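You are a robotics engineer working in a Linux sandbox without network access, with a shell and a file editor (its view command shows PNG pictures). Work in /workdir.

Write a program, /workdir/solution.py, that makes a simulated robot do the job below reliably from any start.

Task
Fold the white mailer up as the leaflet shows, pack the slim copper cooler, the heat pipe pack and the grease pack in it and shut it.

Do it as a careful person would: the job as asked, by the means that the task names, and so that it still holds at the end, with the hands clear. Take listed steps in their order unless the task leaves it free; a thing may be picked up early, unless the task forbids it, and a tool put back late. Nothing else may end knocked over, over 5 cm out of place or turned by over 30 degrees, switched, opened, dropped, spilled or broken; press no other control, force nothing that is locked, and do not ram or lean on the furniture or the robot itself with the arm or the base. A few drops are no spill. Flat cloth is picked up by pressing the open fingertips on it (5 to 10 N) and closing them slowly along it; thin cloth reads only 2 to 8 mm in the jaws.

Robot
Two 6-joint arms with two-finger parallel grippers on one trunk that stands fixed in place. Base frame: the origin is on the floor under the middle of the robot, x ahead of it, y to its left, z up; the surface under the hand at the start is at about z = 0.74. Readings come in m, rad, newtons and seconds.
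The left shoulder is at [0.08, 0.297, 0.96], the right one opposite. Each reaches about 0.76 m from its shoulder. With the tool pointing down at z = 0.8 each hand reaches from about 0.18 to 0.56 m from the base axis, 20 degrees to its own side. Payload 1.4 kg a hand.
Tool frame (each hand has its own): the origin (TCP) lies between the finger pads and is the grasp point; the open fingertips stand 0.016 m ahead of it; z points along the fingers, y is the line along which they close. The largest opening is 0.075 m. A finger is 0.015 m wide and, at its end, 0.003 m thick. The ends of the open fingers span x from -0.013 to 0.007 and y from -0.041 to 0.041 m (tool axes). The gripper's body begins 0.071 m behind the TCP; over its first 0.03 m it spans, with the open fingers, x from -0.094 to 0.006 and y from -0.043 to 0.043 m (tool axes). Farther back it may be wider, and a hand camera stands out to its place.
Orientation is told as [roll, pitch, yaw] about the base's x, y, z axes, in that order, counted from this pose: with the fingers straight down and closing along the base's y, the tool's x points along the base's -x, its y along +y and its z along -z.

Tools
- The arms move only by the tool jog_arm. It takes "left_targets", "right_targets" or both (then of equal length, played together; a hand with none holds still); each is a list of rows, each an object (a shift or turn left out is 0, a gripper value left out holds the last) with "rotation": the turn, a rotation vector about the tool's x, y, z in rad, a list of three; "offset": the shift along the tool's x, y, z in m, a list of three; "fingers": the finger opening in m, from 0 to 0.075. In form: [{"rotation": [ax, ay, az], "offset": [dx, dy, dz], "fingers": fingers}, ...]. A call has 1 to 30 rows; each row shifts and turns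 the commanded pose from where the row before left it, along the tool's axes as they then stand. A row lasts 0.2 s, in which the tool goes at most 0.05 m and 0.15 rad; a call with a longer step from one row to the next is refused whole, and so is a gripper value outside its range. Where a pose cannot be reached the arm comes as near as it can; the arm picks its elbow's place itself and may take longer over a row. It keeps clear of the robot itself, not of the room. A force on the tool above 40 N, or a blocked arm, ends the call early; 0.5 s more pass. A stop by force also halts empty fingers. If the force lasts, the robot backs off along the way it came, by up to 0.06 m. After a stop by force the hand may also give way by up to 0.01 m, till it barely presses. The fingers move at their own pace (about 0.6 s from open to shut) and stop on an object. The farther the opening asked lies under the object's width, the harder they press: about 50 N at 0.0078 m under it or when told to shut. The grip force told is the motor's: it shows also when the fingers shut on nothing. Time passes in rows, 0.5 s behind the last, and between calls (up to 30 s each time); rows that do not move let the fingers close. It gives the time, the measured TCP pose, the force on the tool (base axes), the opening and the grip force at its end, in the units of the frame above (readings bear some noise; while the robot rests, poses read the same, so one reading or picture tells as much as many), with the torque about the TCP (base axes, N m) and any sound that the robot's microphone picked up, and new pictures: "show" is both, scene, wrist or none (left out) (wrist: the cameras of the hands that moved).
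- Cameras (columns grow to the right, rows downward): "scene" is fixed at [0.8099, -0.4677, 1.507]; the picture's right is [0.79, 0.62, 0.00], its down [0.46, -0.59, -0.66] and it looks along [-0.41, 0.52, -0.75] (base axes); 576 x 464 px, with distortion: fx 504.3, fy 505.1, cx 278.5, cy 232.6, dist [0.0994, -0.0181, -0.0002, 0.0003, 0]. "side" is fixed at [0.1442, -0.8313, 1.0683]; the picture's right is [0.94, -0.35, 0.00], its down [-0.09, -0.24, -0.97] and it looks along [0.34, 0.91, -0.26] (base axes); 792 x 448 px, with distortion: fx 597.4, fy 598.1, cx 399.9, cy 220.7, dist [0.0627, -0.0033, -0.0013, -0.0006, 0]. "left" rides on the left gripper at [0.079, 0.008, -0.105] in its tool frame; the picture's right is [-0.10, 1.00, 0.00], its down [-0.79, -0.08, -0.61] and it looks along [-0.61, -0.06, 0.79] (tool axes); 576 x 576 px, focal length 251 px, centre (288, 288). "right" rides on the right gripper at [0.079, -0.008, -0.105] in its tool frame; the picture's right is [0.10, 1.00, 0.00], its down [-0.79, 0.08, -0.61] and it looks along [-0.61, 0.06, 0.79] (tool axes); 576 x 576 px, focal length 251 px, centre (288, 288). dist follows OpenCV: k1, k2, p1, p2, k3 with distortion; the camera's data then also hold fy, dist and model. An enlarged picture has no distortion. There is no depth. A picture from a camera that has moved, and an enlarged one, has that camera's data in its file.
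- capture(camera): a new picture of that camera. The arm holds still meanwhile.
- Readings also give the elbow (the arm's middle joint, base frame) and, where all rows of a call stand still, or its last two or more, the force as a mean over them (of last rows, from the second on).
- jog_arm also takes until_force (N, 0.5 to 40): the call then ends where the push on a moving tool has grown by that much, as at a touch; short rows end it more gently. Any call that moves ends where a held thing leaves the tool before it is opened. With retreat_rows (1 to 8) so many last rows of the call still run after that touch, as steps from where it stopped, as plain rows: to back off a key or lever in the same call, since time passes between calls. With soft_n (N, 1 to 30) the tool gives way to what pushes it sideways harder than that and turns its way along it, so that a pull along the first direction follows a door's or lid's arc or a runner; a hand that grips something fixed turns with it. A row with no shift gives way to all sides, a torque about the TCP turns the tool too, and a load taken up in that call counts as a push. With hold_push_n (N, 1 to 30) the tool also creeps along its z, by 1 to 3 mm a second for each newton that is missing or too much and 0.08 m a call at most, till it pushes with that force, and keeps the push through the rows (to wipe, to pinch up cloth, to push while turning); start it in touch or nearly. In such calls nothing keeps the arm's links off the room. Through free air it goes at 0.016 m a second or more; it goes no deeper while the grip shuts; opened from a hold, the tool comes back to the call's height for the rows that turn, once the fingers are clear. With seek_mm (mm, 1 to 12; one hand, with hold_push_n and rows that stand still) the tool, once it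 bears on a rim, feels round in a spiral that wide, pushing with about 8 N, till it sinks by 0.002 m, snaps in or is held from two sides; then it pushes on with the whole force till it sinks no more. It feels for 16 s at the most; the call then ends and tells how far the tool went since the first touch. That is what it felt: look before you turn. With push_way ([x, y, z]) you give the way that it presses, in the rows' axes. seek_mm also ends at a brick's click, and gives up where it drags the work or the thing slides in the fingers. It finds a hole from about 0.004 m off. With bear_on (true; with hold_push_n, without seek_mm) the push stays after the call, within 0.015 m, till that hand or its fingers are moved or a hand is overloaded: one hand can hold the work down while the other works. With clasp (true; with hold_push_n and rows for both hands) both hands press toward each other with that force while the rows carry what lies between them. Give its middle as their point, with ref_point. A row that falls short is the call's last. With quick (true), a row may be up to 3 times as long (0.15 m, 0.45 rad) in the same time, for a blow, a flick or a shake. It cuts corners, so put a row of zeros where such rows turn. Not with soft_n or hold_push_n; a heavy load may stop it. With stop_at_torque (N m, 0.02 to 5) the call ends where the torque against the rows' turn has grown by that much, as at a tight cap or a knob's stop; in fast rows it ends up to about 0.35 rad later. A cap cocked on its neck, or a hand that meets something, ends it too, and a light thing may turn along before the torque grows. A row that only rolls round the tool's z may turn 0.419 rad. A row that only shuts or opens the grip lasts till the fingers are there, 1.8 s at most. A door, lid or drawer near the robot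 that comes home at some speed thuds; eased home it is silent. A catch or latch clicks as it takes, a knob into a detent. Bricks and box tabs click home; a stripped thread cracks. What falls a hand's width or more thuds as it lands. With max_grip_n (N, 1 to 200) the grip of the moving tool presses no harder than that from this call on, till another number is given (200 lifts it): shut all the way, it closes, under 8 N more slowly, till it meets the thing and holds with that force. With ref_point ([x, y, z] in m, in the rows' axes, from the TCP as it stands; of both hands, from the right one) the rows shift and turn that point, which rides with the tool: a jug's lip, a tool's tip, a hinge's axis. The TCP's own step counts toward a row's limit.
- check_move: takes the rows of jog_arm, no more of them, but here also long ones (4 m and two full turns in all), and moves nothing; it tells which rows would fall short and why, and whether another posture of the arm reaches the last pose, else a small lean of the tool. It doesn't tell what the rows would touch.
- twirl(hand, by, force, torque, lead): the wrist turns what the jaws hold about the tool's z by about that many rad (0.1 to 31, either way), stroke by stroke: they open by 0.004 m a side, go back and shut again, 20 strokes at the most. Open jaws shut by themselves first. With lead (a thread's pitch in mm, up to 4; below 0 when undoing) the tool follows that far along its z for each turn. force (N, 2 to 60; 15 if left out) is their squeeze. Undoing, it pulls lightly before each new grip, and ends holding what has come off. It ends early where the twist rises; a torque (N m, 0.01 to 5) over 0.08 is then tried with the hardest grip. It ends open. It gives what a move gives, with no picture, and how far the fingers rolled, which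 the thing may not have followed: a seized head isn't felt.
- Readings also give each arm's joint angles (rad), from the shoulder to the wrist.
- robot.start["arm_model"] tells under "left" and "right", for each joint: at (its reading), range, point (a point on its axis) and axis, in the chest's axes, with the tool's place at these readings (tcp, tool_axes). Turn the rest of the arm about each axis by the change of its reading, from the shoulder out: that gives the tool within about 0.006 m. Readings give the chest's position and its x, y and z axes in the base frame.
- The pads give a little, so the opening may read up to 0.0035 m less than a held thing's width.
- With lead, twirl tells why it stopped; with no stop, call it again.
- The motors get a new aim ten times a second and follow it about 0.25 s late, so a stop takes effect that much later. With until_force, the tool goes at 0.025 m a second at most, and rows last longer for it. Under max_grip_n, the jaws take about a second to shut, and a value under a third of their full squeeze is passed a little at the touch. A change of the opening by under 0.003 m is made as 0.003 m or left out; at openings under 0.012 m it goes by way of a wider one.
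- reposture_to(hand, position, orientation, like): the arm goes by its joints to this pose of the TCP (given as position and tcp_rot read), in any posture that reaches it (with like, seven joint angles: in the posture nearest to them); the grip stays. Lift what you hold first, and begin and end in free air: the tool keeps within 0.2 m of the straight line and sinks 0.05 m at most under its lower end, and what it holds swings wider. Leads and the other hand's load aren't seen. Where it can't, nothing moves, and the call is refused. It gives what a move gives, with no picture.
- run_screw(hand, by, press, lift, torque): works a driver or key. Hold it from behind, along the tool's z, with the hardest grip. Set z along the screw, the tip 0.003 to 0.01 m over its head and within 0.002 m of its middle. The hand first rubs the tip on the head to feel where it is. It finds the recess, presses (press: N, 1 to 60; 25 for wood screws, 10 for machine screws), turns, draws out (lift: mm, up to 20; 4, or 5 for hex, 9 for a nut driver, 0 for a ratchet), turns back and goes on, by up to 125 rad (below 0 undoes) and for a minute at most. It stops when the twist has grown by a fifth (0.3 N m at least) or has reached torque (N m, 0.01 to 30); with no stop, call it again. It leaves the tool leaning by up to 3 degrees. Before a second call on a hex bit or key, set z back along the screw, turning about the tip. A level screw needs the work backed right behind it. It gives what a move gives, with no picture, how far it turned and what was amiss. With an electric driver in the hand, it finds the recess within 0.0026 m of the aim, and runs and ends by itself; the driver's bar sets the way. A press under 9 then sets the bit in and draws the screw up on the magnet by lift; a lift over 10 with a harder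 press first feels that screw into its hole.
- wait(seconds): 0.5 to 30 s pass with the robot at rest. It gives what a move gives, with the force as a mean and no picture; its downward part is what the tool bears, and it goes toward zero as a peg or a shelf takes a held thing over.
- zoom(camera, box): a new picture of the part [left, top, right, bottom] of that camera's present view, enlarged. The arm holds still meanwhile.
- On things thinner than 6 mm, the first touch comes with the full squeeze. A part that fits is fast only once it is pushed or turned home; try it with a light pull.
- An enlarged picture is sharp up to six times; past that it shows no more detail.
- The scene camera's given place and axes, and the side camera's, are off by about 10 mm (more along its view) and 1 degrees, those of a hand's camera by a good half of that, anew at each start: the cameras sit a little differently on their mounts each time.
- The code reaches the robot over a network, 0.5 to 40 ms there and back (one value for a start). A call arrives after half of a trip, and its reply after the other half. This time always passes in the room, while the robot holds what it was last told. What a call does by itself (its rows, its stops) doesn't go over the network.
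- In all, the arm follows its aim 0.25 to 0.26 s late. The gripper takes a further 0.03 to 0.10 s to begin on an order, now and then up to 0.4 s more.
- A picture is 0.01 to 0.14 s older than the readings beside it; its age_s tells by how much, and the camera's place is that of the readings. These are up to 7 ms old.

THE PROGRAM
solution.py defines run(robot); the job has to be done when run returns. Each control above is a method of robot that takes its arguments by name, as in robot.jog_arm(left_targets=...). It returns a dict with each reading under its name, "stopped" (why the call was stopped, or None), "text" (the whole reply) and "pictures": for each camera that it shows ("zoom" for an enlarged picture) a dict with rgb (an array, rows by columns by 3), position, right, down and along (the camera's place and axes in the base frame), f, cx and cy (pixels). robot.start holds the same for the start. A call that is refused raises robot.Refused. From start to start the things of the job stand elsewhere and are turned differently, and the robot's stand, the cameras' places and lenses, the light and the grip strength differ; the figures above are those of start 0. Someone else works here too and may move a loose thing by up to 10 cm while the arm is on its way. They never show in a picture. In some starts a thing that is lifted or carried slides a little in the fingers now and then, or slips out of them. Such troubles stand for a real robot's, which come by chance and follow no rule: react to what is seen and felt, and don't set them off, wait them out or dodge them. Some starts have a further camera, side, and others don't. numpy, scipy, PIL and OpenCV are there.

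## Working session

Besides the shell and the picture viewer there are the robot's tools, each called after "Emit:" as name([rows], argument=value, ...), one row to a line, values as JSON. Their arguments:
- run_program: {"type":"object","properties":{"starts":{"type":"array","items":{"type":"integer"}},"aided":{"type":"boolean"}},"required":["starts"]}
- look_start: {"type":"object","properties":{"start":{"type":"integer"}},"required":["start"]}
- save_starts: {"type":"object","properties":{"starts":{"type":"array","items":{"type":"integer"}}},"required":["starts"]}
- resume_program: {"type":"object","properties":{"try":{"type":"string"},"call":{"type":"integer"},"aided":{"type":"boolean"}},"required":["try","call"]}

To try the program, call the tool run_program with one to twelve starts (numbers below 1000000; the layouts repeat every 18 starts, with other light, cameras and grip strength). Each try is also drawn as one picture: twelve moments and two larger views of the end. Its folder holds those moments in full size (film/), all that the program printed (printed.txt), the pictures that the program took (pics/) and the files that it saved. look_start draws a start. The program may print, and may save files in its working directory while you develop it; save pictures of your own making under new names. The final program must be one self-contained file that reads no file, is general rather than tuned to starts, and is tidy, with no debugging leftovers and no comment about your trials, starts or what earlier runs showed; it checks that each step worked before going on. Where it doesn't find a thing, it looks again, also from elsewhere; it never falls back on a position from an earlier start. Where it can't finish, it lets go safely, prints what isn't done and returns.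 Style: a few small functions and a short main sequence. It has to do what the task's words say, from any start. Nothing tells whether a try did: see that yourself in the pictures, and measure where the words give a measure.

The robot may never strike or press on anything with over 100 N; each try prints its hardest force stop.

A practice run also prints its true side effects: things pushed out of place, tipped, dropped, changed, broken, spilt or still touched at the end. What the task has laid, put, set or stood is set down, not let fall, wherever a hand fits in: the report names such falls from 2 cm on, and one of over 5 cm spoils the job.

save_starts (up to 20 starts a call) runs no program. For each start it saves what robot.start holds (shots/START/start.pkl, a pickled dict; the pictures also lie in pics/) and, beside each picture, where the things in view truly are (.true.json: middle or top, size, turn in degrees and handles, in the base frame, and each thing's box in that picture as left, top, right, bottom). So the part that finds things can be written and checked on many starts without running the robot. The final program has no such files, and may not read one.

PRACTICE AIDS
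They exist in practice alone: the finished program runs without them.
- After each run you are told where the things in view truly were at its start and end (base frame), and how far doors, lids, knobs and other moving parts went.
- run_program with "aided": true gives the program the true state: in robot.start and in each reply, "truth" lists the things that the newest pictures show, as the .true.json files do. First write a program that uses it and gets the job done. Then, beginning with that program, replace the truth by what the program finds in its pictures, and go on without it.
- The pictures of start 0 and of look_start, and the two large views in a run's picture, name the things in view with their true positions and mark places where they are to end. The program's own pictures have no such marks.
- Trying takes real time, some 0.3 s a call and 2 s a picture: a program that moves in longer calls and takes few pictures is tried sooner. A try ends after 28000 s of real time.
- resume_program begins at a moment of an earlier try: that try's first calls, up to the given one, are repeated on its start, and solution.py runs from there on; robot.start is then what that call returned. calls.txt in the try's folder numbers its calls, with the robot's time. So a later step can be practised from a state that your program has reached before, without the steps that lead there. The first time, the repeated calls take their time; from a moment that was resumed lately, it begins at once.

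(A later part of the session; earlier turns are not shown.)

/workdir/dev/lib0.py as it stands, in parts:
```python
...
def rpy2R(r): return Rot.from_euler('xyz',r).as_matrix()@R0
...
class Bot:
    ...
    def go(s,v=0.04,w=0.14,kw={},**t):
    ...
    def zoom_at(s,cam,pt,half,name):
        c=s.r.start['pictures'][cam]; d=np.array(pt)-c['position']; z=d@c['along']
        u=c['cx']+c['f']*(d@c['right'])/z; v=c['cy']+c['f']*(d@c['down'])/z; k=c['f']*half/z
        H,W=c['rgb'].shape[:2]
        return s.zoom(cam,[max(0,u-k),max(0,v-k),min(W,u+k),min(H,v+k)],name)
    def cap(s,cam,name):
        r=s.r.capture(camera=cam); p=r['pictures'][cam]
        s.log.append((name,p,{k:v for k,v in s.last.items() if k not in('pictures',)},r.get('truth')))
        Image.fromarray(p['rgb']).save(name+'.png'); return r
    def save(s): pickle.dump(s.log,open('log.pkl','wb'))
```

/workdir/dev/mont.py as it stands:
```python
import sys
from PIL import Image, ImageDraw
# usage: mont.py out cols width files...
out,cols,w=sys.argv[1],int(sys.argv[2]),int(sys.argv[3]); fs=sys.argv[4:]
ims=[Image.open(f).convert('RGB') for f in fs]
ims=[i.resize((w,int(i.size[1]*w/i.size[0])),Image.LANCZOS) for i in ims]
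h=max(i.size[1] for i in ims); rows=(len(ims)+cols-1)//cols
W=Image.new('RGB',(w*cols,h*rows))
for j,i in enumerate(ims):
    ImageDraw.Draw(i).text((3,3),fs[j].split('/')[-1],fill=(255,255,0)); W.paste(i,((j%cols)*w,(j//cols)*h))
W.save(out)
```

View /workdir/pics/rect.png

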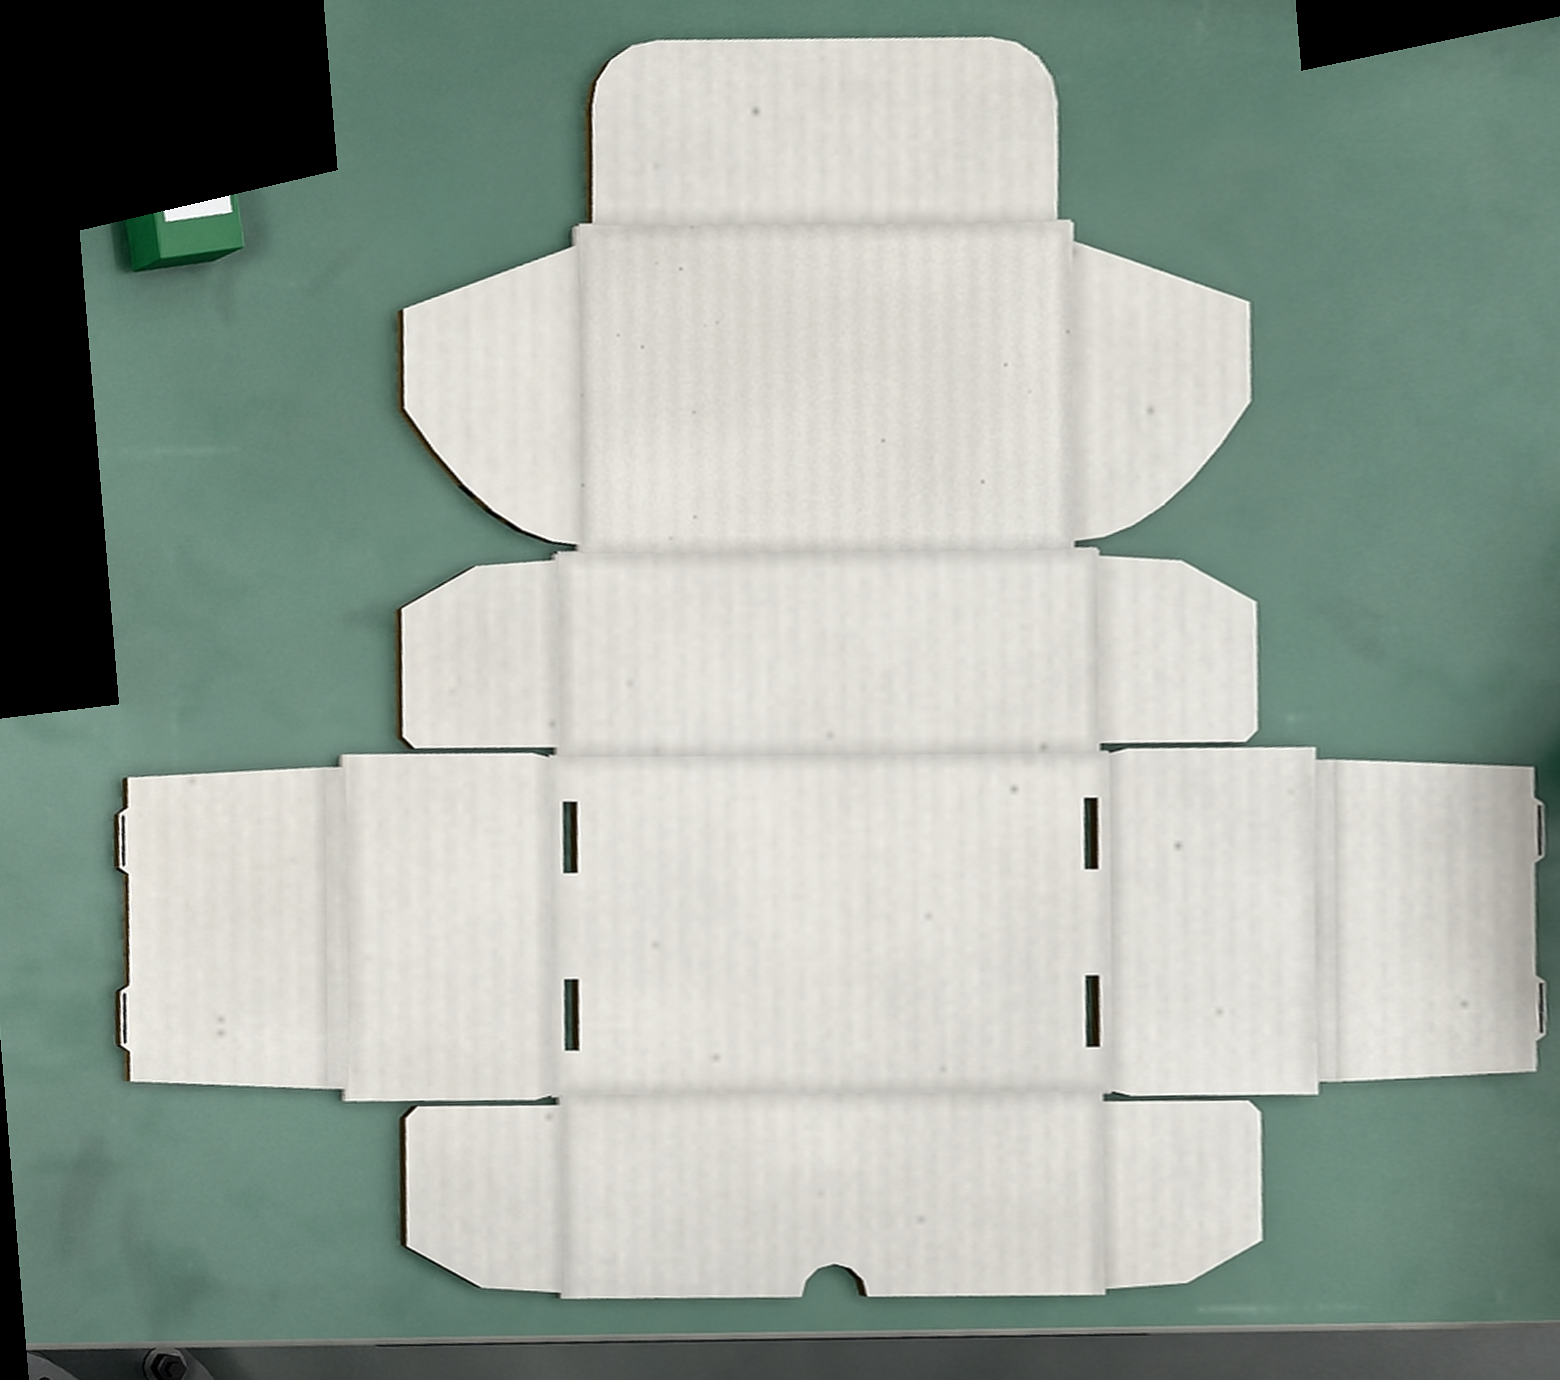

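```bash
cd /workdir; cat >> dev/lib0.py <<'EOF'
def ang(r,tag=''):
    o={t['name'][13:]:t['now'] for t in r.get('truth',[]) if 'now' in t}
    m=[t for t in r.get('truth',[]) if t['name']=='white mailer']
    sh=lambda n:''.join(w[0] for w in n.split()).upper()
    print('  >>',tag,' '.join(f'{sh(k)}={v:.0f}' for k,v in sorted(o.items()) if abs(v)>0.4),'|',[(t['centre'],t['yaw'],t['tilt']) for t in m])
def tipcmd(tip,R,off):
    return np.array(tip)-R@np.array(off)
EOF
cat > solution.py <<'EOF'
import sys; sys.path.insert(0,'/workdir/dev')
from lib0 import *
def run(robot):
    b=Bot(robot)
    RL=rpy2R([0.35,0,0])@np.eye(3); RL=rpy2R([-0.35,0,0])
    b.go(left=([0.359,0.06,0.85],RL,0.0), right=([0.35,-0.28,0.9],rpy2R([0,0,0]),None))
    b.go(left=([0.359,0.06,0.77],RL,0.0))
    for z in (0.76,0.755,0.75,0.745,0.74): b.go(left=([0.359,0.06,z],RL,0.0))
    k=[0]
    def look(pt,half=0.05):
        k[0]+=1
        b.zoom_at('side',pt,half,f'e{k[0]:02d}'); ang({'truth':b.log[-1][3]},k[0])
    R=rpy2R([0.8,0,0]); off=[0,-0.039,0.016]
    print(R)
    def to(y,z,v=0.02): b.go(v=v,right=(tipcmd([0.33,y,z],R,off),R,0.075))
    to(-0.25,0.80,0.04)
    for z in (0.755,0.745,0.74,0.735,0.73): to(-0.25,z)
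    look([0.33,-0.23,0.76])
    for y in (-0.235,-0.225,-0.215,-0.205):
        to(y,0.732); look([0.33,-0.22,0.76])
    for y,z in ((-0.205,0.745),(-0.2,0.76),(-0.19,0.78)):
        to(y,z); look([0.33,-0.2,0.78],0.08)
    b.save()
EOF
```

```text
(no output)
```

Emit:
run_program(starts=[4], aided=true)

```text
start 4: the program ran to its end; ended at 20 s after 28 calls; force stops 0; side effects: parcel is still touched; picture: runs/004_start4/film.png
truly, at the start (base frame, m): white mailer middle [0.359, 0.013, 0.741], turned -90.0 degrees; slim copper cooler middle [0.464, 0.322, 0.748], turned 128.0 degrees; white mailer inside top [0.363, 0.013, 0.743], turned -90.0 degrees; heat pipe pack middle [0.448, -0.297, 0.748], turned -32.0 degrees; grease pack middle [0.633, 0.233, 0.748], turned -173.0 degrees; white mailer right outer wall middle [0.358, -0.115, 0.741], turned to -0.0 degrees (shut 90.0, open 0.0); white mailer right front ear middle [0.269, -0.101, 0.741], turned to -0.0 degrees (shut 90.0, open 0.0); white mailer right wall top middle [0.358, -0.152, 0.741], turned to 0.0 degrees (shut 90.0, open 0.0); white mailer right inner wall middle [0.358, -0.189, 0.741], turned to 0.0 degrees (shut 90.0, open 0.0); white mailer right back ear middle [0.448, -0.103, 0.741], turned to 0.0 degrees (shut 90.0, open 0.0); white mailer front wall middle [0.269, 0.014, 0.741], turned to 0.0 degrees (shut 90.0, open 0.0); white mailer back wall middle [0.45, 0.012, 0.741], turned to -0.0 degrees (shut 90.0, open 0.0); white mailer right lid wing middle [0.538, -0.096, 0.741], turned to 0.0 degrees (shut 90.0, open 0.0); white mailer left front ear middle [0.271, 0.129, 0.741], turned to -0.0 degrees (shut 90.0, open 0.0); white mailer lid middle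 [0.539, 0.011, 0.741], turned to -0.0 degrees (shut 90.0, open 0.0); white mailer left outer wall middle [0.361, 0.14, 0.741], turned to -0.0 degrees (shut 90.0, open 0.0)
truly, at the end (base frame, m): white mailer middle [0.358, 0.014, 0.741], turned -92.0 degrees; slim copper cooler middle [0.464, 0.322, 0.748], turned 128.0 degrees; white mailer inside top [0.362, 0.014, 0.743], turned -92.0 degrees; heat pipe pack middle [0.448, -0.297, 0.748], turned -32.0 degrees; grease pack middle [0.633, 0.233, 0.748], turned -173.0 degrees; white mailer right inner wall middle [0.352, -0.188, 0.743], turned to 0.6 degrees (shut 90.0, open 0.0); white mailer left outer wall middle [0.362, 0.141, 0.742], turned to 0.0 degrees (shut 90.0, open 0.0); white mailer right wall top middle [0.353, -0.151, 0.742], turned to 0.5 degrees (shut 90.0, open 0.0); white mailer right outer wall middle [0.354, -0.113, 0.742], turned to 0.3 degrees (shut 90.0, open 0.0); white mailer left back ear middle [0.451, 0.126, 0.742], turned to 0.0 degrees (shut 90.0, open 0.0); white mailer back wall middle [0.449, 0.011, 0.741], turned to 0.0 degrees (shut 90.0, open 0.0); white mailer left wall top middle [0.363, 0.179, 0.742], turned to -0.0 degrees (shut 90.0, open 0.0); white mailer left front ear middle [0.273, 0.132, 0.742], turned to 0.0 degrees (shut 90.0, open 0.0); white mailer front wall middle [0.268, 0.017, 0.742], turned to 0.0 degrees (shut 90.0, open 0.0); white mailer right front ear middle [0.265, -0.098, 0.742], turned to 0.0 degrees (shut 90.0, open 0.0); white mailer left inner wall middle [0.365, 0.215, 0.742], turned to -0.0 degrees (shut 90.0, open 0.0)
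truly, parts that move: white mailer right outer wall turns from 90 (shut) to 0 (open) degrees: -0 at the start, -0 to 1.1 on the way, 0.3 at the end; white mailer right front ear turns from 90 (shut) to 0 (open) degrees: -0 at the start, -0 to -0 on the way, 0 at the end; white mailer right wall top turns from 90 (shut) to 0 (open) degrees: 0 at the start, 0 to 2.1 on the way, 0.5 at the end; white mailer right inner wall turns from 90 (shut) to 0 (open) degrees: 0 at the start, 0 to 1.9 on the way, 0.6 at the end; white mailer right back ear turns from 90 (shut) to 0 (open) degrees: 0 at the start, 0 to 0 on the way, 0 at the end; white mailer front wall turns from 90 (shut) to 0 (open) degrees: 0 at the start, 0 to 0 on the way, 0 at the end; white mailer back wall turns from 90 (shut) to 0 (open) degrees: -0 at the start, -0 to -0 on the way, 0 at the end; white mailer right lid wing turns from 90 (shut) to 0 (open) degrees: 0 at the start, 0 to 0 on the way, 0 at the end
.454, 0.0, 2.049, 0.803, 0.831, -0.208] g 0.075 None 9.4
right cmd [ 0.33   -0.2343  0.7941] err mm [ 1.  -0.3  6.2] deg [-0.9  0.6 -0.1] F [1.3, -0.4, 2.9] q [-0.164, 0.586, 0.0, 2.073, 0.649, 0.801, -0.225] g 0.075 None 10.5
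right cmd [ 0.33   -0.2343  0.7841] err mm [ 1.9 -0.6  5.7] deg [-0.9  0.3 -0.1] F [1.1, 1.0, 3.9] q [-0.164, 0.618, 0.0, 2.077, 0.613, 0.801, -0.229] g 0.075 None 11.2
right cmd [ 0.33   -0.2343  0.7791] err mm [ 3.1 -1.1  6.1] deg [-1.  0.  0.] F [0.2, 1.2, 3.1] q [-0.164, 0.63, 0.0, 2.077, 0.595, 0.801, -0.23] g 0.075 None 11.9
right cmd [ 0.33   -0.2343  0.7741] err mm [ 2.6 -0.9  5.4] deg [-1.   0.2  0. ] F [0.4, 0.6, 3.4] q [-0.164, 0.649, 0.0, 2.077, 0.579, 0.801, -0.23] g 0.075 None 12.6
right cmd [ 0.33   -0.2343  0.7691] err mm [ 3.5 -1.   6.3] deg [-0.9 -0.1 -0. ] F [0.3, -0.2, 4.4] q [-0.164, 0.661, 0.0, 2.079, 0.56, 0.799, -0.23] g 0.0749 None 13.3
  >> 1  | [([0.359, 0.013, 0.741], -90.0, 0)]
right cmd [ 0.33   -0.2193  0.7711] err mm [  4.7 -12.5   4.6] deg [-1.   0.2 -0.8] F [4.7, -11.0, 5.5] q [-0.155, 0.658, 0.0, 2.084, 0.543, 0.799, -0.197] g 0.0749 None 14.3
  >> 2  | [([0.359, 0.013, 0.741], -90.0, 0)]
right cmd [ 0.33   -0.2093  0.7711] err mm [  5.7 -18.2   4.2] deg [-2.3  0.  -1.3] F [4.1, -13.4, 7.3] q [-0.134, 0.639, 0.0, 2.105, 0.504, 0.817, -0.154] g 0.075 None 15.2
  >> 3  | [([0.36, 0.013, 0.741], -90.0, 0)]
right cmd [ 0.33   -0.1993  0.7711] err mm [  7.7 -18.8   4.2] deg [-3.2 -0.5 -1.2] F [2.8, -8.7, 5.4] q [-0.099, 0.621, 0.0, 2.122, 0.459, 0.827, -0.106] g 0.075 None 16.2
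  >> 4  | [([0.36, 0.013, 0.741], -90.0, 0)]
right cmd [ 0.33   -0.1893  0.7711] err mm [  9.6 -15.9   4.7] deg [-2.8 -1.4 -0.8] F [3.0, -7.7, 5.6] q [-0.061, 0.614, 0.0, 2.136, 0.41, 0.819, -0.063] g 0.075 None 17.1
  >> 5  | [([0.359, 0.013, 0.741], -91.0, 0)]
right cmd [ 0.33   -0.1893  0.7841] err mm [  7.9 -12.2  -6.9] deg [-2.4 -1.2 -0.6] F [4.4, -7.2, -0.3] q [-0.052, 0.611, 0.0, 2.14, 0.408, 0.812, -0.058] g 0.075 None 18.1
  >> 6  | [([0.358, 0.014, 0.741], -92.0, 0)]
right cmd [ 0.33   -0.1843  0.7991] err mm [  7.5 -15.8 -13.8] deg [-3.3 -1.5 -0.2] F [5.0, -7.4, -3.6] q [-0.04, 0.576, 0.0, 2.143, 0.433, 0.827, -0.052] g 0.075 None 19.0
  >> 7 RIW=2 ROW=1 RWT=2 | [([0.358, 0.014, 0.741], -92.0, 0)]
right cmd [ 0.33   -0.1743  0.8191] err mm [ 6.  -3.8 -8.1] deg [-1.  -1.3  0.7] F [6.1, -1.6, -3.9] q [0.016, 0.504, 0.0, 2.143, 0.468, 0.789, 0.005] g 0.075 None 20.2
  >> 8 RIW=1 RWT=0 | [([0.358, 0.014, 0.741], -92.0, 0)]
```

```bash
cd /workdir; d=$(ls -d runs/* | tail -1); cd $d; cut -c1-200 printed.txt; python3 ../../dev/mont.py /workdir/pics/m.png 3 600 e??.png film/11*
```

```text
left cmd [0.359 0.06  0.85 ] err mm [-7.5 10.6  0.3] deg [ 1.4 -0.3 -1.4] F [-6.4, 3.7, 0.8] q [0.485, 0.483, 0.0, 1.789, 0.716, 1.283, 0.483] g 0.0 None 3.2
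right cmd [ 0.35 -0.28  0.9 ] err mm [1.3 2.8 4.9] deg [ 0.3  0.1 -0.9] F [2.8, 0.2, 2.7] q [0.065, 0.283, 0.0, 1.805, 1.058, 1.566, 0.079] g 0.075 None 3.2
left cmd [0.359 0.06  0.77 ] err mm [-1.1  4.8  6.5] deg [ 1.4  0.3 -0.5] F [0.8, 0.7, 2.3] q [0.489, 0.665, 0.0, 1.838, 0.489, 1.281, 0.503] g 0.0 None 4.1
left cmd [0.359 0.06  0.76 ] err mm [6.2 0.9 9.9] deg [ 0.3 -1.6 -0.4] F [0.2, 0.5, 3.4] q [0.489, 0.681, 0.0, 1.843, 0.431, 1.281, 0.504] g 0.0 None 4.8
left cmd [0.359 0.06  0.755] err mm [ 6.3  1.  10.3] deg [ 0.3 -1.6 -0.4] F [0.4, -0.4, 3.5] q [0.489, 0.693, 0.0, 1.847, 0.415, 1.279, 0.504] g 0.0 None 5.5
left cmd [0.359 0.06  0.75 ] err mm [ 6.3  1.2 10.2] deg [ 0.3 -1.5 -0.4] F [-1.4, 1.2, 5.2] q [0.487, 0.705, 0.0, 1.847, 0.401, 1.279, 0.504] g 0.0 None 6.2
left cmd [0.359 0.06  0.745] err mm [ 6.1  0.9 14.7] deg [ 0.3 -1.5 -0.4] F [-0.9, 1.1, 6.0] q [0.489, 0.707, 0.0, 1.847, 0.401, 1.279, 0.504] g 0.0 None 6.9
left cmd [0.359 0.06  0.74 ] err mm [ 6.3  1.  19.3] deg [ 0.2 -1.4 -0.3] F [-1.6, 1.9, 9.2] q [0.487, 0.709, 0.0, 1.848, 0.398, 1.278, 0.504] g 0.0 None 7.7
[[-1.          0.          0.        ]
 [ 0.          0.69670671  0.71735609]
 [ 0.          0.71735609 -0.69670671]]
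right cmd [ 0.33   -0.2343  0.8391] err mm [-1.8 -3.1  4.1] deg [-2.6  1.3 -0.6] F [0.6, 0.5, 2.2] q [-0.164, 0.454, 0.0, 2.049, 0.803, 0.831, -0.208] g 0.075 None 9.4
right cmd [ 0.33   -0.2343  0.7941] err mm [ 1.  -0.3  6.2] deg [-0.9  0.6 -0.1] F [1.3, -0.4, 2.9] q [-0.164, 0.586, 0.0, 2.073, 0.649, 0.801, -0.225] g 0.075 None 10.5
right cmd [ 0.33   -0.2343  0.7841] err mm [ 1.9 -0.6  5.7] deg [-0.9  0.3 -0.1] F [1.1, 1.0, 3.9] q [-0.164, 0.618, 0.0, 2.077, 0.613, 0.801, -0.229] g 0.075 None 11.2
right cmd [ 0.33   -0.2343  0.7791] err mm [ 3.1 -1.1  6.1] deg [-1.  0.  0.] F [0.2, 1.2, 3.1] q [-0.164, 0.63, 0.0, 2.077, 0.595, 0.801, -0.23] g 0.075 None 11.9
right cmd [ 0.33   -0.2343  0.7741] err mm [ 2.6 -0.9  5.4] deg [-1.   0.2  0. ] F [0.4, 0.6, 3.4] q [-0.164, 0.649, 0.0, 2.077, 0.579, 0.801, -0.23] g 0.075 None 12.6
right cmd [ 0.33   -0.2343  0.7691] err mm [ 3.5 -1.   6.3] deg [-0.9 -0.1 -0. ] F [0.3, -0.2, 4.4] q [-0.164, 0.661, 0.0, 2.079, 0.56, 0.799, -0.23] g 0.0749 None 13.3
  >> 1  | [([0.359, 0.013, 0.741], -90.0, 0)]
right cmd [ 0.33   -0.2193  0.7711] err mm [  4.7 -12.5   4.6] deg [-1.   0.2 -0.8] F [4.7, -11.0, 5.5] q [-0.155, 0.658, 0.0, 2.084, 0.543, 0.799, -0.197] g 0.0749 None 14.3
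  >> 2  | [([0.359, 0.013, 0.741], -90.0, 0)]
right cmd [ 0.33   -0.2093  0.7711] err mm [  5.7 -18.2   4.2] deg [-2.3  0.  -1.3] F [4.1, -13.4, 7.3] q [-0.134, 0.639, 0.0, 2.105, 0.504, 0.817, -0.154] g 0.075 None 15.2
  >> 3  | [([0.36, 0.013, 0.741], -90.0, 0)]
right cmd [ 0.33   -0.1993  0.7711] err mm [  7.7 -18.8   4.2] deg [-3.2 -0.5 -1.2] F [2.8, -8.7, 5.4] q [-0.099, 0.621, 0.0, 2.122, 0.459, 0.827, -0.106] g 0.075 None 16.2
  >> 4  | [([0.36, 0.013, 0.741], -90.0, 0)]
right cmd [ 0.33   -0.1893  0.7711] err mm [  9.6 -15.9   4.7] deg [-2.8 -1.4 -0.8] F [3.0, -7.7, 5.6] q [-0.061, 0.614, 0.0, 2.136, 0.41, 0.819, -0.063] g 0.075 None 17.1
  >> 5  | [([0.359, 0.013, 0.741], -91.0, 0)]
right cmd [ 0.33   -0.1893  0.7841] err mm [  7.9 -12.2  -6.9] deg [-2.4 -1.2 -0.6] F [4.4, -7.2, -0.3] q [-0.052, 0.611, 0.0, 2.14, 0.408, 0.812, -0.058] g 0.075 None 18.1
  >> 6  | [([0.358, 0.014, 0.741], -92.0, 0)]
right cmd [ 0.33   -0.1843  0.7991] err mm [  7.5 -15.8 -13.8] deg [-3.3 -1.5 -0.2] F [5.0, -7.4, -3.6] q [-0.04, 0.576, 0.0, 2.143, 0.433, 0.827, -0.052] g 0.075 None 19.0
  >> 7 RIW=2 ROW=1 RWT=2 | [([0.358, 0.014, 0.741], -92.0, 0)]
right cmd [ 0.33   -0.1743  0.8191] err mm [ 6.  -3.8 -8.1] deg [-1.  -1.3  0.7] F [6.1, -1.6, -3.9] q [0.016, 0.504, 0.0, 2.143, 0.468, 0.789, 0.005] g 0.075 None 20.2
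  >> 8 RIW=1 RWT=0 | [([0.358, 0.014, 0.741], -92.0, 0)]
```

View /workdir/pics/m.png

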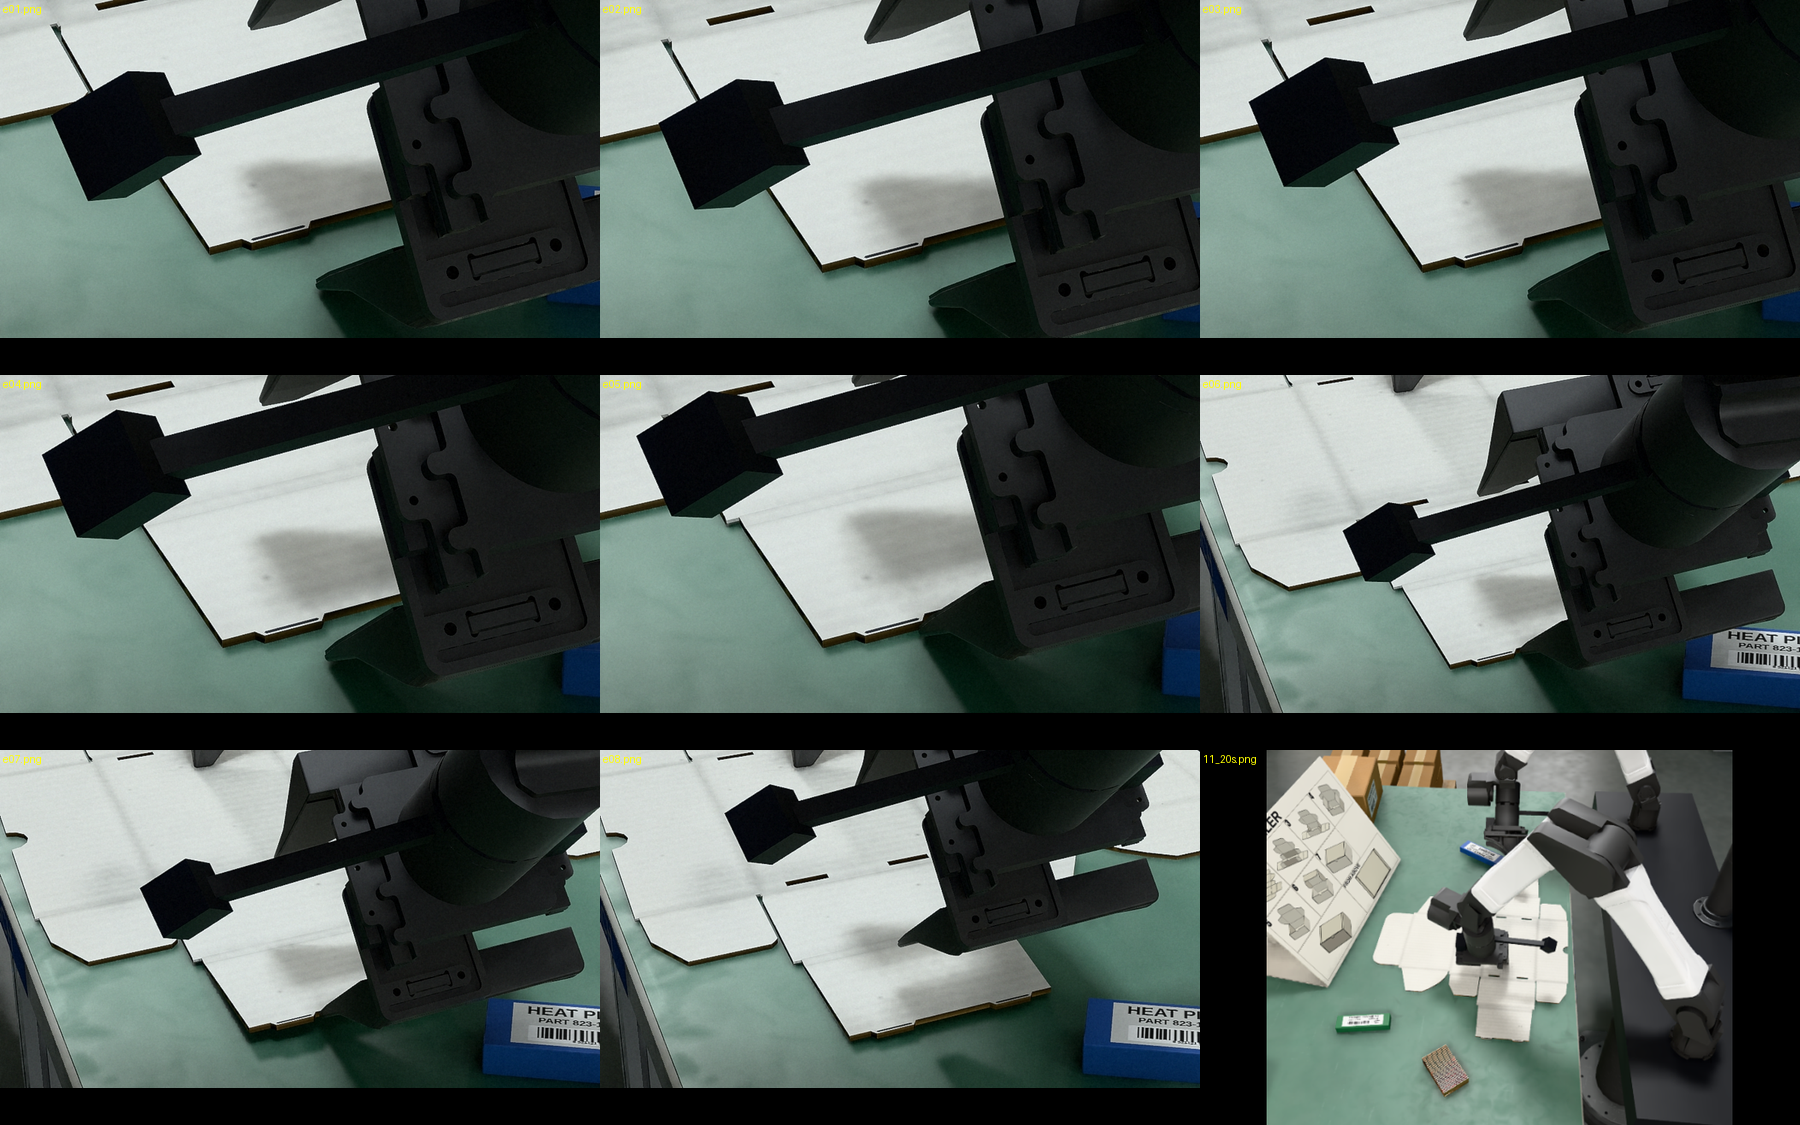

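```bash
cd /workdir; cat > dev/kin.py <<'EOF'
import numpy as np
from scipy.spatial.transform import Rotation as Rot
J=[0,1,3,4,5,6]
def rv(v):
    t=np.sqrt(v[0]*v[0]+v[1]*v[1]+v[2]*v[2])
    if t<1e-12: return np.eye(3)
    x,y,z=v[0]/t,v[1]/t,v[2]/t; c,s=np.cos(t),np.sin(t); C=1-c
    return np.array([[c+x*x*C,x*y*C-z*s,x*z*C+y*s],[y*x*C+z*s,c+y*y*C,y*z*C-x*s],[z*x*C-y*s,z*y*C+x*s,c+z*z*C]])
def lg(R): return Rot.from_matrix(R).as_rotvec()
class Chain:
    def __init__(s,m,chest):
        s.at=np.array(m['at'])[J]; s.lim=np.array(m['range'])[J]
        s.pt=np.array(m['point'])[J]+chest; a=np.array(m['axis'])[J]; s.ax=a/np.linalg.norm(a,axis=1)[:,None]
        s.p=np.array(m['tcp'])+chest; u,_,v=np.linalg.svd(np.array(m['tool_axes']).T); s.R=u@v
    def fk(s,q,full=False):
        R=np.eye(3); t=np.zeros(3); P=[];A=[]
        for i in range(6):
            P.append(R@s.pt[i]+t); A.append(R@s.ax[i])
            Ri=rv(s.ax[i]*(q[i]-s.at[i])); t=t+R@(s.pt[i]-Ri@s.pt[i]); R=R@Ri
        p=R@s.p+t
        return (p,R@s.R,np.array(P),np.array(A)) if full else (p,R@s.R)
    def jac(s,q):
        p,R,P,A=s.fk(q,True); return p,R,np.vstack([np.cross(A,p-P).T,A.T])
    def ik(s,p,R,q,it=30,m=0.0):
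        q=np.array(q,float)
        for _ in range(it):
            pp,RR,Jc=s.jac(q); e=np.r_[p-pp,0.15*lg(R@RR.T)]; Jc[3:]*=0.15
            if e@e<1e-11: break
            dq=Jc.T@np.linalg.solve(Jc@Jc.T+1e-5*np.eye(6),e); dq*=min(1,0.4/max(1e-9,abs(dq).max()))
            q=np.clip(q+dq,s.lim[:,0]+m,s.lim[:,1]-m)
        return q,float(np.sqrt(e@e))
EOF
python3 - <<'EOF'
import sys; sys.path.insert(0,'dev')
from kin import *; from lib0 import rpy2R
import pickle
np.set_printoptions(precision=4,suppress=True,linewidth=150)
d=pickle.load(open('shots/4/start.pkl','rb'))
for h in('left','right'):
    c=Chain(d['arm_model'][h],np.array([0,0,0.96]))
    p,R,P,A=c.fk(np.array([0,0,np.pi/2,np.pi/2,np.pi/2,0]),True); print(h,p,R,P,A,sep='\n')
for run in('003_start4','004_start4'):
  for n,_,r,_ in pickle.load(open(f'runs/{run}/log.pkl','rb'))[5::2]:
    for h in ['right']:
        c=Chain(d['arm_model'][h],np.array([0,0,0.96]))
        p,R=c.fk(np.array(r[h+'_joint angles'])[J])
        print(n,(p-r[h+'_position'])*1e3,np.degrees(lg(R@rpy2R(r[h+'_tcp_rot']).T)),r[h+'_grip_width'])
EOF
```

```text
left
[0.281  0.3    1.0437]
[[-1. -0. -0.]
 [-0.  1. -0.]
 [ 0. -0. -1.]]
[[0.06   0.3    0.9191]
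 [0.08   0.3    0.96  ]
 [0.08   0.2999 1.224 ]
 [0.325  0.3    1.284 ]
 [0.3644 0.3    1.21  ]
 [0.325  0.3    1.1747]]
[[ 0.      0.     -1.    ]
 [ 0.      1.      0.    ]
 [ 0.      1.     -0.    ]
 [ 0.      1.     -0.    ]
 [ 1.     -0.0001 -0.    ]
 [ 0.      0.      1.    ]]
right
[ 0.281  -0.3     1.0436]
[[-1.     -0.      0.    ]
 [-0.      1.      0.0001]
 [-0.      0.0001 -1.    ]]
[[ 0.06   -0.3     0.9191]
 [ 0.08   -0.3     0.96  ]
 [ 0.08   -0.2999  1.224 ]
 [ 0.325  -0.3     1.284 ]
 [ 0.3646 -0.3     1.21  ]
 [ 0.325  -0.3     1.1746]]
[[ 0.      0.      1.    ]
 [-0.      1.      0.    ]
 [-0.      1.      0.    ]
 [-0.      1.     -0.    ]
 [-1.     -0.      0.    ]
 [ 0.      0.0001 -1.    ]]
blank5 [-0.3466  0.2551 -0.1533] [0.1425 0.0251 0.0003] 0.075
w0 [0.1098 0.2804 0.1783] [ 0.0369 -0.056   0.06  ] 0.075
g2 [ 0.3135 -0.0677 -0.0838] [-0.0455 -0.033  -0.0044] 0.0
g3 [-0.128   0.1002  0.0842] [ 0.0681 -0.0103  0.0616] 0.0
g5 [-0.1758  0.0701 -0.067 ] [-0.0749 -0.1179 -0.0018] 0.0745
e06 [ 0.3783 -0.2061 -0.3631] [-0.0144 -0.0879  0.005 ] 0.075
e08 [-0.2718 -0.0932 -0.008 ] [-0.0021 -0.0058 -0.0312] 0.075
```

```bash
cd /workdir; cat > dev/blank.py <<'EOF'
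import numpy as np, cv2
from kin import rv, lg
TABLE=0.74; T=0.003
def mir(P): return [(-x,y) for x,y in P[::-1]]
EAR=[(90,59.5),(139,59.5),(142.7,63),(142.7,105.7),(117.5,119.7),(90,122)]
HALF=[(0,-113.5),(5.3,-114.9),(9.1,-118.7),(10.5,-124),(90.5,-124),(90.5,-122),(117.5,-119.7),(142.7,-105.7),(142.7,-63),(139,-59.5),(139,-57.8),
 (162.2,-57.8),(162.2,-53.7),(168,-53.5),(234.5,-50.5),(234.5,-40),(238,-38),(238,-21),(234.5,-19),(234.5,19),(238,21),(238,38),(234.5,40),(234.5,50.5),(168,53.5),(162.2,53.7),(162.2,57.8),(139,57.8),
 (139,59.5),(142.7,63),(142.7,105.7),(117.5,119.7),(90.5,122),(90.5,125),(82,125.5),(91,128),(101,133),(111.5,141),(124,153),(141,173),(141,206.5),(82.7,227),(82.7,234.5),(77.7,234.5),(77.7,274),(75,284.5),(67.3,292.3),(56.7,295.3),(0,295.3)]
OUT=np.array(HALF+mir(HALF)[1:-1])/1e3
def samples(poly,step=0.005,minlen=0.008):
    P=[];D=[]
    for a,b in zip(poly,np.roll(poly,-1,0)):
        L=np.linalg.norm(b-a)
        if L<minlen: continue
        n=max(1,int(L/step))
        for k in range(n): P.append(a+(b-a)*(k+.5)/n); D.append((b-a)/L)
    return np.array(P),np.array(D)
def camR(c): return np.stack([c['right'],c['down'],c['along']],1)
def project(c,P,R=None,t=None):
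    R=camR(c) if R is None else R; t=c['position'] if t is None else t
    d=(P-t)@R; z=np.maximum(d[...,2],1e-3); x=d[...,0]/z; y=d[...,1]/z
    if c.get('dist') is not None:
        k1,k2,p1,p2,k3=c['dist']; r=np.minimum(x*x+y*y,2.0); k=1+r*(k1+r*(k2+r*k3))
        x,y=x*k+2*p1*x*y+p2*(r+2*x*x),y*k+p1*(r+2*y*y)+2*p2*x*y
    return np.stack([c['cx']-0.5+c['f']*x,c['cy']-0.5+c.get('fy',c['f'])*y],-1)
def samp(im,uv): return cv2.remap(im,uv[...,0].astype('f4'),uv[...,1].astype('f4'),cv2.INTER_LINEAR,borderMode=cv2.BORDER_REPLICATE)
def fit_cam(c,P,D,R,t,ranges=(24,14,8,4,3,3),mask=None):
    im=cv2.GaussianBlur(c['rgb'].min(2).astype('f4'),(0,0),0.6); H,W=im.shape
    for rg in ranges:
        uv=project(c,P,R,t); e=project(c,P+D*1e-3,R,t)-uv; e/=np.linalg.norm(e,axis=1)[:,None]+1e-9
        n=np.stack([-e[:,1],e[:,0]],1)
        ok=(((P-t)@R)[:,2]>0.03)&(uv>3).all(1)&(uv[:,0]<W-4)&(uv[:,1]<H-4)
        s=np.arange(-rg-1,rg+1.01,0.5); prof=samp(im,uv[:,None]+s[None,:,None]*n[:,None])
        g=prof[:,:-4]-prof[:,4:]; k=np.clip(g.argmax(1),1,g.shape[1]-2); i=np.arange(len(k))
        a,b,cc=g[i,k-1],g[i,k],g[i,k+1]; off=s[k+2]+0.5*np.clip(0.5*(a-cc)/np.minimum(a-2*b+cc,-1e-6),-1,1)
        ok&=b>25
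        q=uv+off[:,None]*n
        if mask is not None: ok&=samp(mask,q[:,None])[:,0]<0.5
        for it in range(4):
            u0=project(c,P,R,t); r=((q-u0)*n).sum(1)
            Jm=np.stack([((project(c,P,R@rv(d[3:]),t+d[:3])-u0)*n).sum(1)/1e-5 for d in np.eye(6)*1e-5],1)
            w=ok/(1+(r/max(0.6,rg/4))**2)**2
            Hs=(Jm.T*w)@Jm; dx=np.linalg.solve(Hs+np.diag([1e4]*3+[300]*3),(Jm.T*w)@r); t=t+dx[:3]; R=R@rv(dx[3:])
    good=ok&(abs(r)<1.2)
    return R,t,Hs,good,r,q
EOF
cat > solution.py <<'EOF'
import sys; sys.path.insert(0,'/workdir/dev')
from lib0 import *
from kin import Chain,J
def run(robot):
    sys.stdout=open('out.txt','w')
    b=Bot(robot); rng=np.random.default_rng(int(robot.start['left_position'][0]*1e4))
    ch={h:Chain(robot.start['arm_model'][h],np.array([0,0,0.96])) for h in('left','right')}
    m=[t for t in robot.start['truth'] if t['name']=='white mailer'][0]['centre']
    park={'left':([0.25,0.5,0.98],rpy2R([0,0,0.6]),None),'right':([0.25,-0.5,0.98],rpy2R([0,0,-0.6]),None)}
    b.go(**park); b.cap('scene','scene'); b.cap('side','side')
    data=[]
    for h,sg in(('left',1),('right',-1)):
        q=np.array(b.last[h+'_joint angles'])[J]; k=0
        while k<22:
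            p=np.array([m[0]+rng.uniform(-.1,.1),m[1]+sg*rng.uniform(-.08,.2),rng.uniform(.82,.92)])
            az=rng.uniform(-np.pi,np.pi); tilt=rng.uniform(0,0.8); yaw=-sg*0.7+rng.uniform(-1.6,1.6)
            R=rv(tilt*np.array([np.cos(az),np.sin(az),0]))@rpy2R([0,0,yaw])
            q2,e=ch[h].ik(p,R,q,m=0.15)
            if e>1e-4 or abs(q2-q).max()>1.8: continue
            cam=p+R@[.079,0,-.105]; d=np.array(m)+[0.05,0,0]-cam; d/=np.linalg.norm(d)
            if d@(R@[-.37,0,.93])<0.85 or (p+R@[-.044,0,-.24])[0]>0.58 or cam[0]<0.2: continue
            b.go(**{h:(p,R,None)}); b.cap(h,f'{h}{k:02d}'); data.append((h,q,q2,dict(b.log[-1][2]))); q=q2; k+=1
        b.go(**{h:park[h]})
    b.save(); pickle.dump(data,open('q.pkl','wb')); sys.stdout.flush()
EOF
```

```text
(no output)
```

Emit:
run_program(starts=[4,5,13], aided=true)

```text
start 4: the program ran to its end; ended at 109 s after 93 calls; force stops 0; side effects: none; picture: runs/005_start4/film.png
truly, at the start (base frame, m): white mailer middle [0.359, 0.013, 0.741], turned -90.0 degrees; slim copper cooler middle [0.464, 0.322, 0.748], turned 128.0 degrees; white mailer inside top [0.363, 0.013, 0.743], turned -90.0 degrees; heat pipe pack middle [0.448, -0.297, 0.748], turned -32.0 degrees; grease pack middle [0.633, 0.233, 0.748], turned -173.0 degrees; white mailer right outer wall middle [0.358, -0.115, 0.741], turned to -0.0 degrees (shut 90.0, open 0.0); white mailer right front ear middle [0.269, -0.101, 0.741], turned to -0.0 degrees (shut 90.0, open 0.0); white mailer right wall top middle [0.358, -0.152, 0.741], turned to 0.0 degrees (shut 90.0, open 0.0); white mailer right inner wall middle [0.358, -0.189, 0.741], turned to 0.0 degrees (shut 90.0, open 0.0); white mailer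 right back ear middle [0.448, -0.103, 0.741], turned to 0.0 degrees (shut 90.0, open 0.0); white mailer front wall middle [0.269, 0.014, 0.741], turned to 0.0 degrees (shut 90.0, open 0.0); white mailer back wall middle [0.45, 0.012, 0.741], turned to -0.0 degrees (shut 90.0, open 0.0); white mailer right lid wing middle [0.538, -0.096, 0.741], turned to 0.0 degrees (shut 90.0, open 0.0); white mailer left front ear middle [0.271, 0.129, 0.741], turned to -0.0 degrees (shut 90.0, open 0.0); white mailer lid middle [0.539, 0.011, 0.741], turned to -0.0 degrees (shut 90.0, open 0.0); white mailer left outer wall middle [0.361, 0.14, 0.741], turned to -0.0 degrees (shut 90.0, open 0.0)
truly, at the end (base frame, m): white mailer middle [0.359, 0.013, 0.741], turned -90.0 degrees; slim copper cooler middle [0.464, 0.322, 0.748], turned 128.0 degrees; white mailer inside top [0.363, 0.013, 0.743], turned -90.0 degrees; heat pipe pack middle [0.448, -0.297, 0.748], turned -32.0 degrees; grease pack middle [0.633, 0.233, 0.748], turned -173.0 degrees; white mailer left inner wall middle [0.361, 0.215, 0.741], turned to 0.0 degrees (shut 90.0, open 0.0); white mailer right inner wall middle [0.358, -0.189, 0.741], turned to 0.0 degrees (shut 90.0, open 0.0); white mailer left wall top middle [0.361, 0.178, 0.741], turned to 0.0 degrees (shut 90.0, open 0.0); white mailer right wall top middle [0.358, -0.152, 0.741], turned to 0.0 degrees (shut 90.0, open 0.0); white mailer left front ear middle [0.271, 0.129, 0.741], turned to -0.0 degrees (shut 90.0, open 0.0); white mailer left outer wall middle [0.361, 0.14, 0.741], turned to -0.0 degrees (shut 90.0, open 0.0)
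truly, parts that move: white mailer right outer wall turns from 90 (shut) to 0 (open) degrees: -0 at the start, -0 to -0 on the way, -0 at the end; white mailer right front ear turns from 90 (shut) to 0 (open) degrees: -0 at the start, -0 to -0 on the way, -0 at the end; white mailer right wall top turns from 90 (shut) to 0 (open) degrees: 0 at the start, 0 to 0 on the way, 0 at the end; white mailer right inner wall turns from 90 (shut) to 0 (open) degrees: 0 at the start, 0 to 0 on the way, 0 at the end; white mailer right back ear turns from 90 (shut) to 0 (open) degrees: 0 at the start, 0 to 0 on the way, 0 at the end; white mailer front wall turns from 90 (shut) to 0 (open) degrees: 0 at the start, 0 to 0 on the way, 0 at the end; white mailer back wall turns from 90 (shut) to 0 (open) degrees: -0 at the start, -0 to -0 on the way, -0 at the end; white mailer right lid wing turns from 90 (shut) to 0 (open) degrees: 0 at the start, 0 to 0 on the way, 0 at the end

start 5: the program ran to its end; ended at 111 s after 93 calls; force stops 0; side effects: none; picture: runs/005_start5/film.png
truly, at the start (base frame, m): white mailer middle [0.392, 0.032, 0.741], turned -93.0 degrees; slim copper cooler middle [0.448, 0.376, 0.748], turned 29.0 degrees; white mailer inside top [0.396, 0.032, 0.743], turned -93.0 degrees; heat pipe pack middle [0.497, -0.26, 0.748], turned 36.0 degrees; grease pack middle [0.65, 0.385, 0.748], turned -63.0 degrees; white mailer front wall middle [0.301, 0.036, 0.741], turned to 0.0 degrees (shut 90.0, open 0.0); white mailer right front ear middle [0.297, -0.079, 0.741], turned to -0.0 degrees (shut 90.0, open 0.0); white mailer right outer wall middle [0.385, -0.095, 0.741], turned to -0.0 degrees (shut 90.0, open 0.0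); white mailer left front ear middle [0.308, 0.151, 0.741], turned to -0.0 degrees (shut 90.0, open 0.0); white mailer right wall top middle [0.384, -0.133, 0.741], turned to 0.0 degrees (shut 90.0, open 0.0); white mailer left inner wall middle [0.401, 0.233, 0.741], turned to 0.0 degrees (shut 90.0, open 0.0); white mailer left wall top middle [0.4, 0.197, 0.741], turned to 0.0 degrees (shut 90.0, open 0.0); white mailer left outer wall middle [0.398, 0.159, 0.741], turned to -0.0 degrees (shut 90.0, open 0.0); white mailer right inner wall middle [0.382, -0.169, 0.741], turned to 0.0 degrees (shut 90.0, open 0.0); white mailer back wall middle [0.482, 0.028, 0.741], turned to -0.0 degrees (shut 90.0, open 0.0); white mailer right back ear middle [0.475, -0.087, 0.741], turned to 0.0 degrees (shut 90.0, open 0.0)
truly, at the end (base frame, m): white mailer middle [0.392, 0.032, 0.741], turned -93.0 degrees; slim copper cooler middle [0.448, 0.376, 0.748], turned 29.0 degrees; white mailer inside top [0.396, 0.032, 0.743], turned -93.0 degrees; heat pipe pack middle [0.497, -0.26, 0.748], turned 36.0 degrees; grease pack middle [0.65, 0.385, 0.748], turned -63.0 degrees; white mailer left inner wall middle [0.401, 0.233, 0.741], turned to 0.0 degrees (shut 90.0, open 0.0); white mailer left wall top middle [0.4, 0.197, 0.741], turned to 0.0 degrees (shut 90.0, open 0.0); white mailer left front ear middle [0.308, 0.151, 0.741], turned to -0.0 degrees (shut 90.0, open 0.0); white mailer left outer wall middle [0.398, 0.159, 0.741], turned to -0.0 degrees (shut 90.0, open 0.0); white mailer right inner wall middle [0.382, -0.169, 0.741], turned to 0.0 degrees (shut 90.0, open 0.0)
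truly, parts that move: white mailer front wall turns from 90 (shut) to 0 (open) degrees: 0 at the start, 0 to 0 on the way, 0 at the end; white mailer right front ear turns from 90 (shut) to 0 (open) degrees: -0 at the start, -0 to -0 on the way, -0 at the end; white mailer right outer wall turns from 90 (shut) to 0 (open) degrees: -0 at the start, -0 to -0 on the way, -0 at the end; white mailer left front ear turns from 90 (shut) to 0 (open) degrees: -0 at the start, -0 to -0 on the way, -0 at the end; white mailer right wall top turns from 90 (shut) to 0 (open) degrees: 0 at the start, 0 to 0 on the way, 0 at the end; white mailer left inner wall turns from 90 (shut) to 0 (open) degrees: 0 at the start, 0 to 0 on the way, 0 at the end; white mailer left wall top turns from 90 (shut) to 0 (open) degrees: 0 at the start, 0 to 0 on the way, 0 at the end; white mailer left outer wall turns from 90 (shut) to 0 (open) degrees: -0 at the start, -0 to -0 on the way, -0 at the end

start 13: the program ran to its end; ended at 114 s after 93 calls; force stops 0; side effects: none; picture: runs/005_start13/film.png
truly, at the start (base frame, m): white mailer middle [0.37, -0.059, 0.741], turned -86.0 degrees; slim copper cooler middle [0.502, 0.341, 0.748], turned -69.0 degrees; white mailer inside top [0.374, -0.059, 0.743], turned -86.0 degrees; heat pipe pack middle [0.608, -0.358, 0.748], turned -146.0 degrees; grease pack middle [0.648, 0.148, 0.748], turned -78.0 degrees; white mailer right outer wall middle [0.378, -0.186, 0.741], turned to -0.0 degrees (shut 90.0, open 0.0); white mailer right wall top middle [0.381, -0.224, 0.741], turned to 0.0 degrees (shut 90.0, open 0.0); white mailer right front ear middle [0.289, -0.18, 0.741], turned to -0.0 degrees (shut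 90.0, open 0.0); white mailer right inner wall middle [0.383, -0.26, 0.741], turned to 0.0 degrees (shut 90.0, open 0.0); white mailer right back ear middle [0.467, -0.168, 0.741], turned to 0.0 degrees (shut 90.0, open 0.0); white mailer front wall middle [0.28, -0.065, 0.741], turned to -0.0 degrees (shut 90.0, open 0.0); white mailer back wall middle [0.461, -0.053, 0.741], turned to -0.0 degrees (shut 90.0, open 0.0); white mailer right lid wing middle [0.556, -0.155, 0.741], turned to 0.0 degrees (shut 90.0, open 0.0); white mailer lid middle [0.549, -0.048, 0.741], turned to -0.0 degrees (shut 90.0, open 0.0); white mailer left front ear middle [0.274, 0.05, 0.741], turned to -0.0 degrees (shut 90.0, open 0.0); white mailer left outer wall middle [0.362, 0.068, 0.741], turned to -0.0 degrees (shut 90.0, open 0.0)
truly, at the end (base frame, m): white mailer middle [0.37, -0.059, 0.741], turned -86.0 degrees; slim copper cooler middle [0.502, 0.341, 0.748], turned -69.0 degrees; white mailer inside top [0.374, -0.059, 0.743], turned -86.0 degrees; heat pipe pack middle [0.608, -0.358, 0.748], turned -146.0 degrees; grease pack middle [0.648, 0.148, 0.748], turned -78.0 degrees; white mailer right inner wall middle [0.383, -0.26, 0.741], turned to 0.0 degrees (shut 90.0, open 0.0); white mailer right wall top middle [0.381, -0.224, 0.741], turned to 0.0 degrees (shut 90.0, open 0.0); white mailer right front ear middle [0.289, -0.18, 0.741], turned to -0.0 degrees (shut 90.0, open 0.0); white mailer right outer wall middle [0.378, -0.186, 0.741], turned to -0.0 degrees (shut 90.0, open 0.0); white mailer left inner wall middle [0.357, 0.142, 0.741], turned to 0.0 degrees (shut 90.0, open 0.0)
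truly, parts that move: white mailer right outer wall turns from 90 (shut) to 0 (open) degrees: -0 at the start, -0 to -0 on the way, -0 at the end; white mailer right wall top turns from 90 (shut) to 0 (open) degrees: 0 at the start, 0 to 0 on the way, 0 at the end; white mailer right front ear turns from 90 (shut) to 0 (open) degrees: -0 at the start, -0 to -0 on the way, -0 at the end; white mailer right inner wall turns from 90 (shut) to 0 (open) degrees: 0 at the start, 0 to 0 on the way, 0 at the end; white mailer right back ear turns from 90 (shut) to 0 (open) degrees: 0 at the start, 0 to 0 on the way, 0 at the end; white mailer front wall turns from 90 (shut) to 0 (open) degrees: -0 at the start, -0 to -0 on the way, -0 at the end; white mailer back wall turns from 90 (shut) to 0 (open) degrees: -0 at the start, -0 to -0 on the way, -0 at the end; white mailer right lid wing turns from 90 (shut) to 0 (open) degrees: 0 at the start, 0 to 0 on the way, 0 at the end
```

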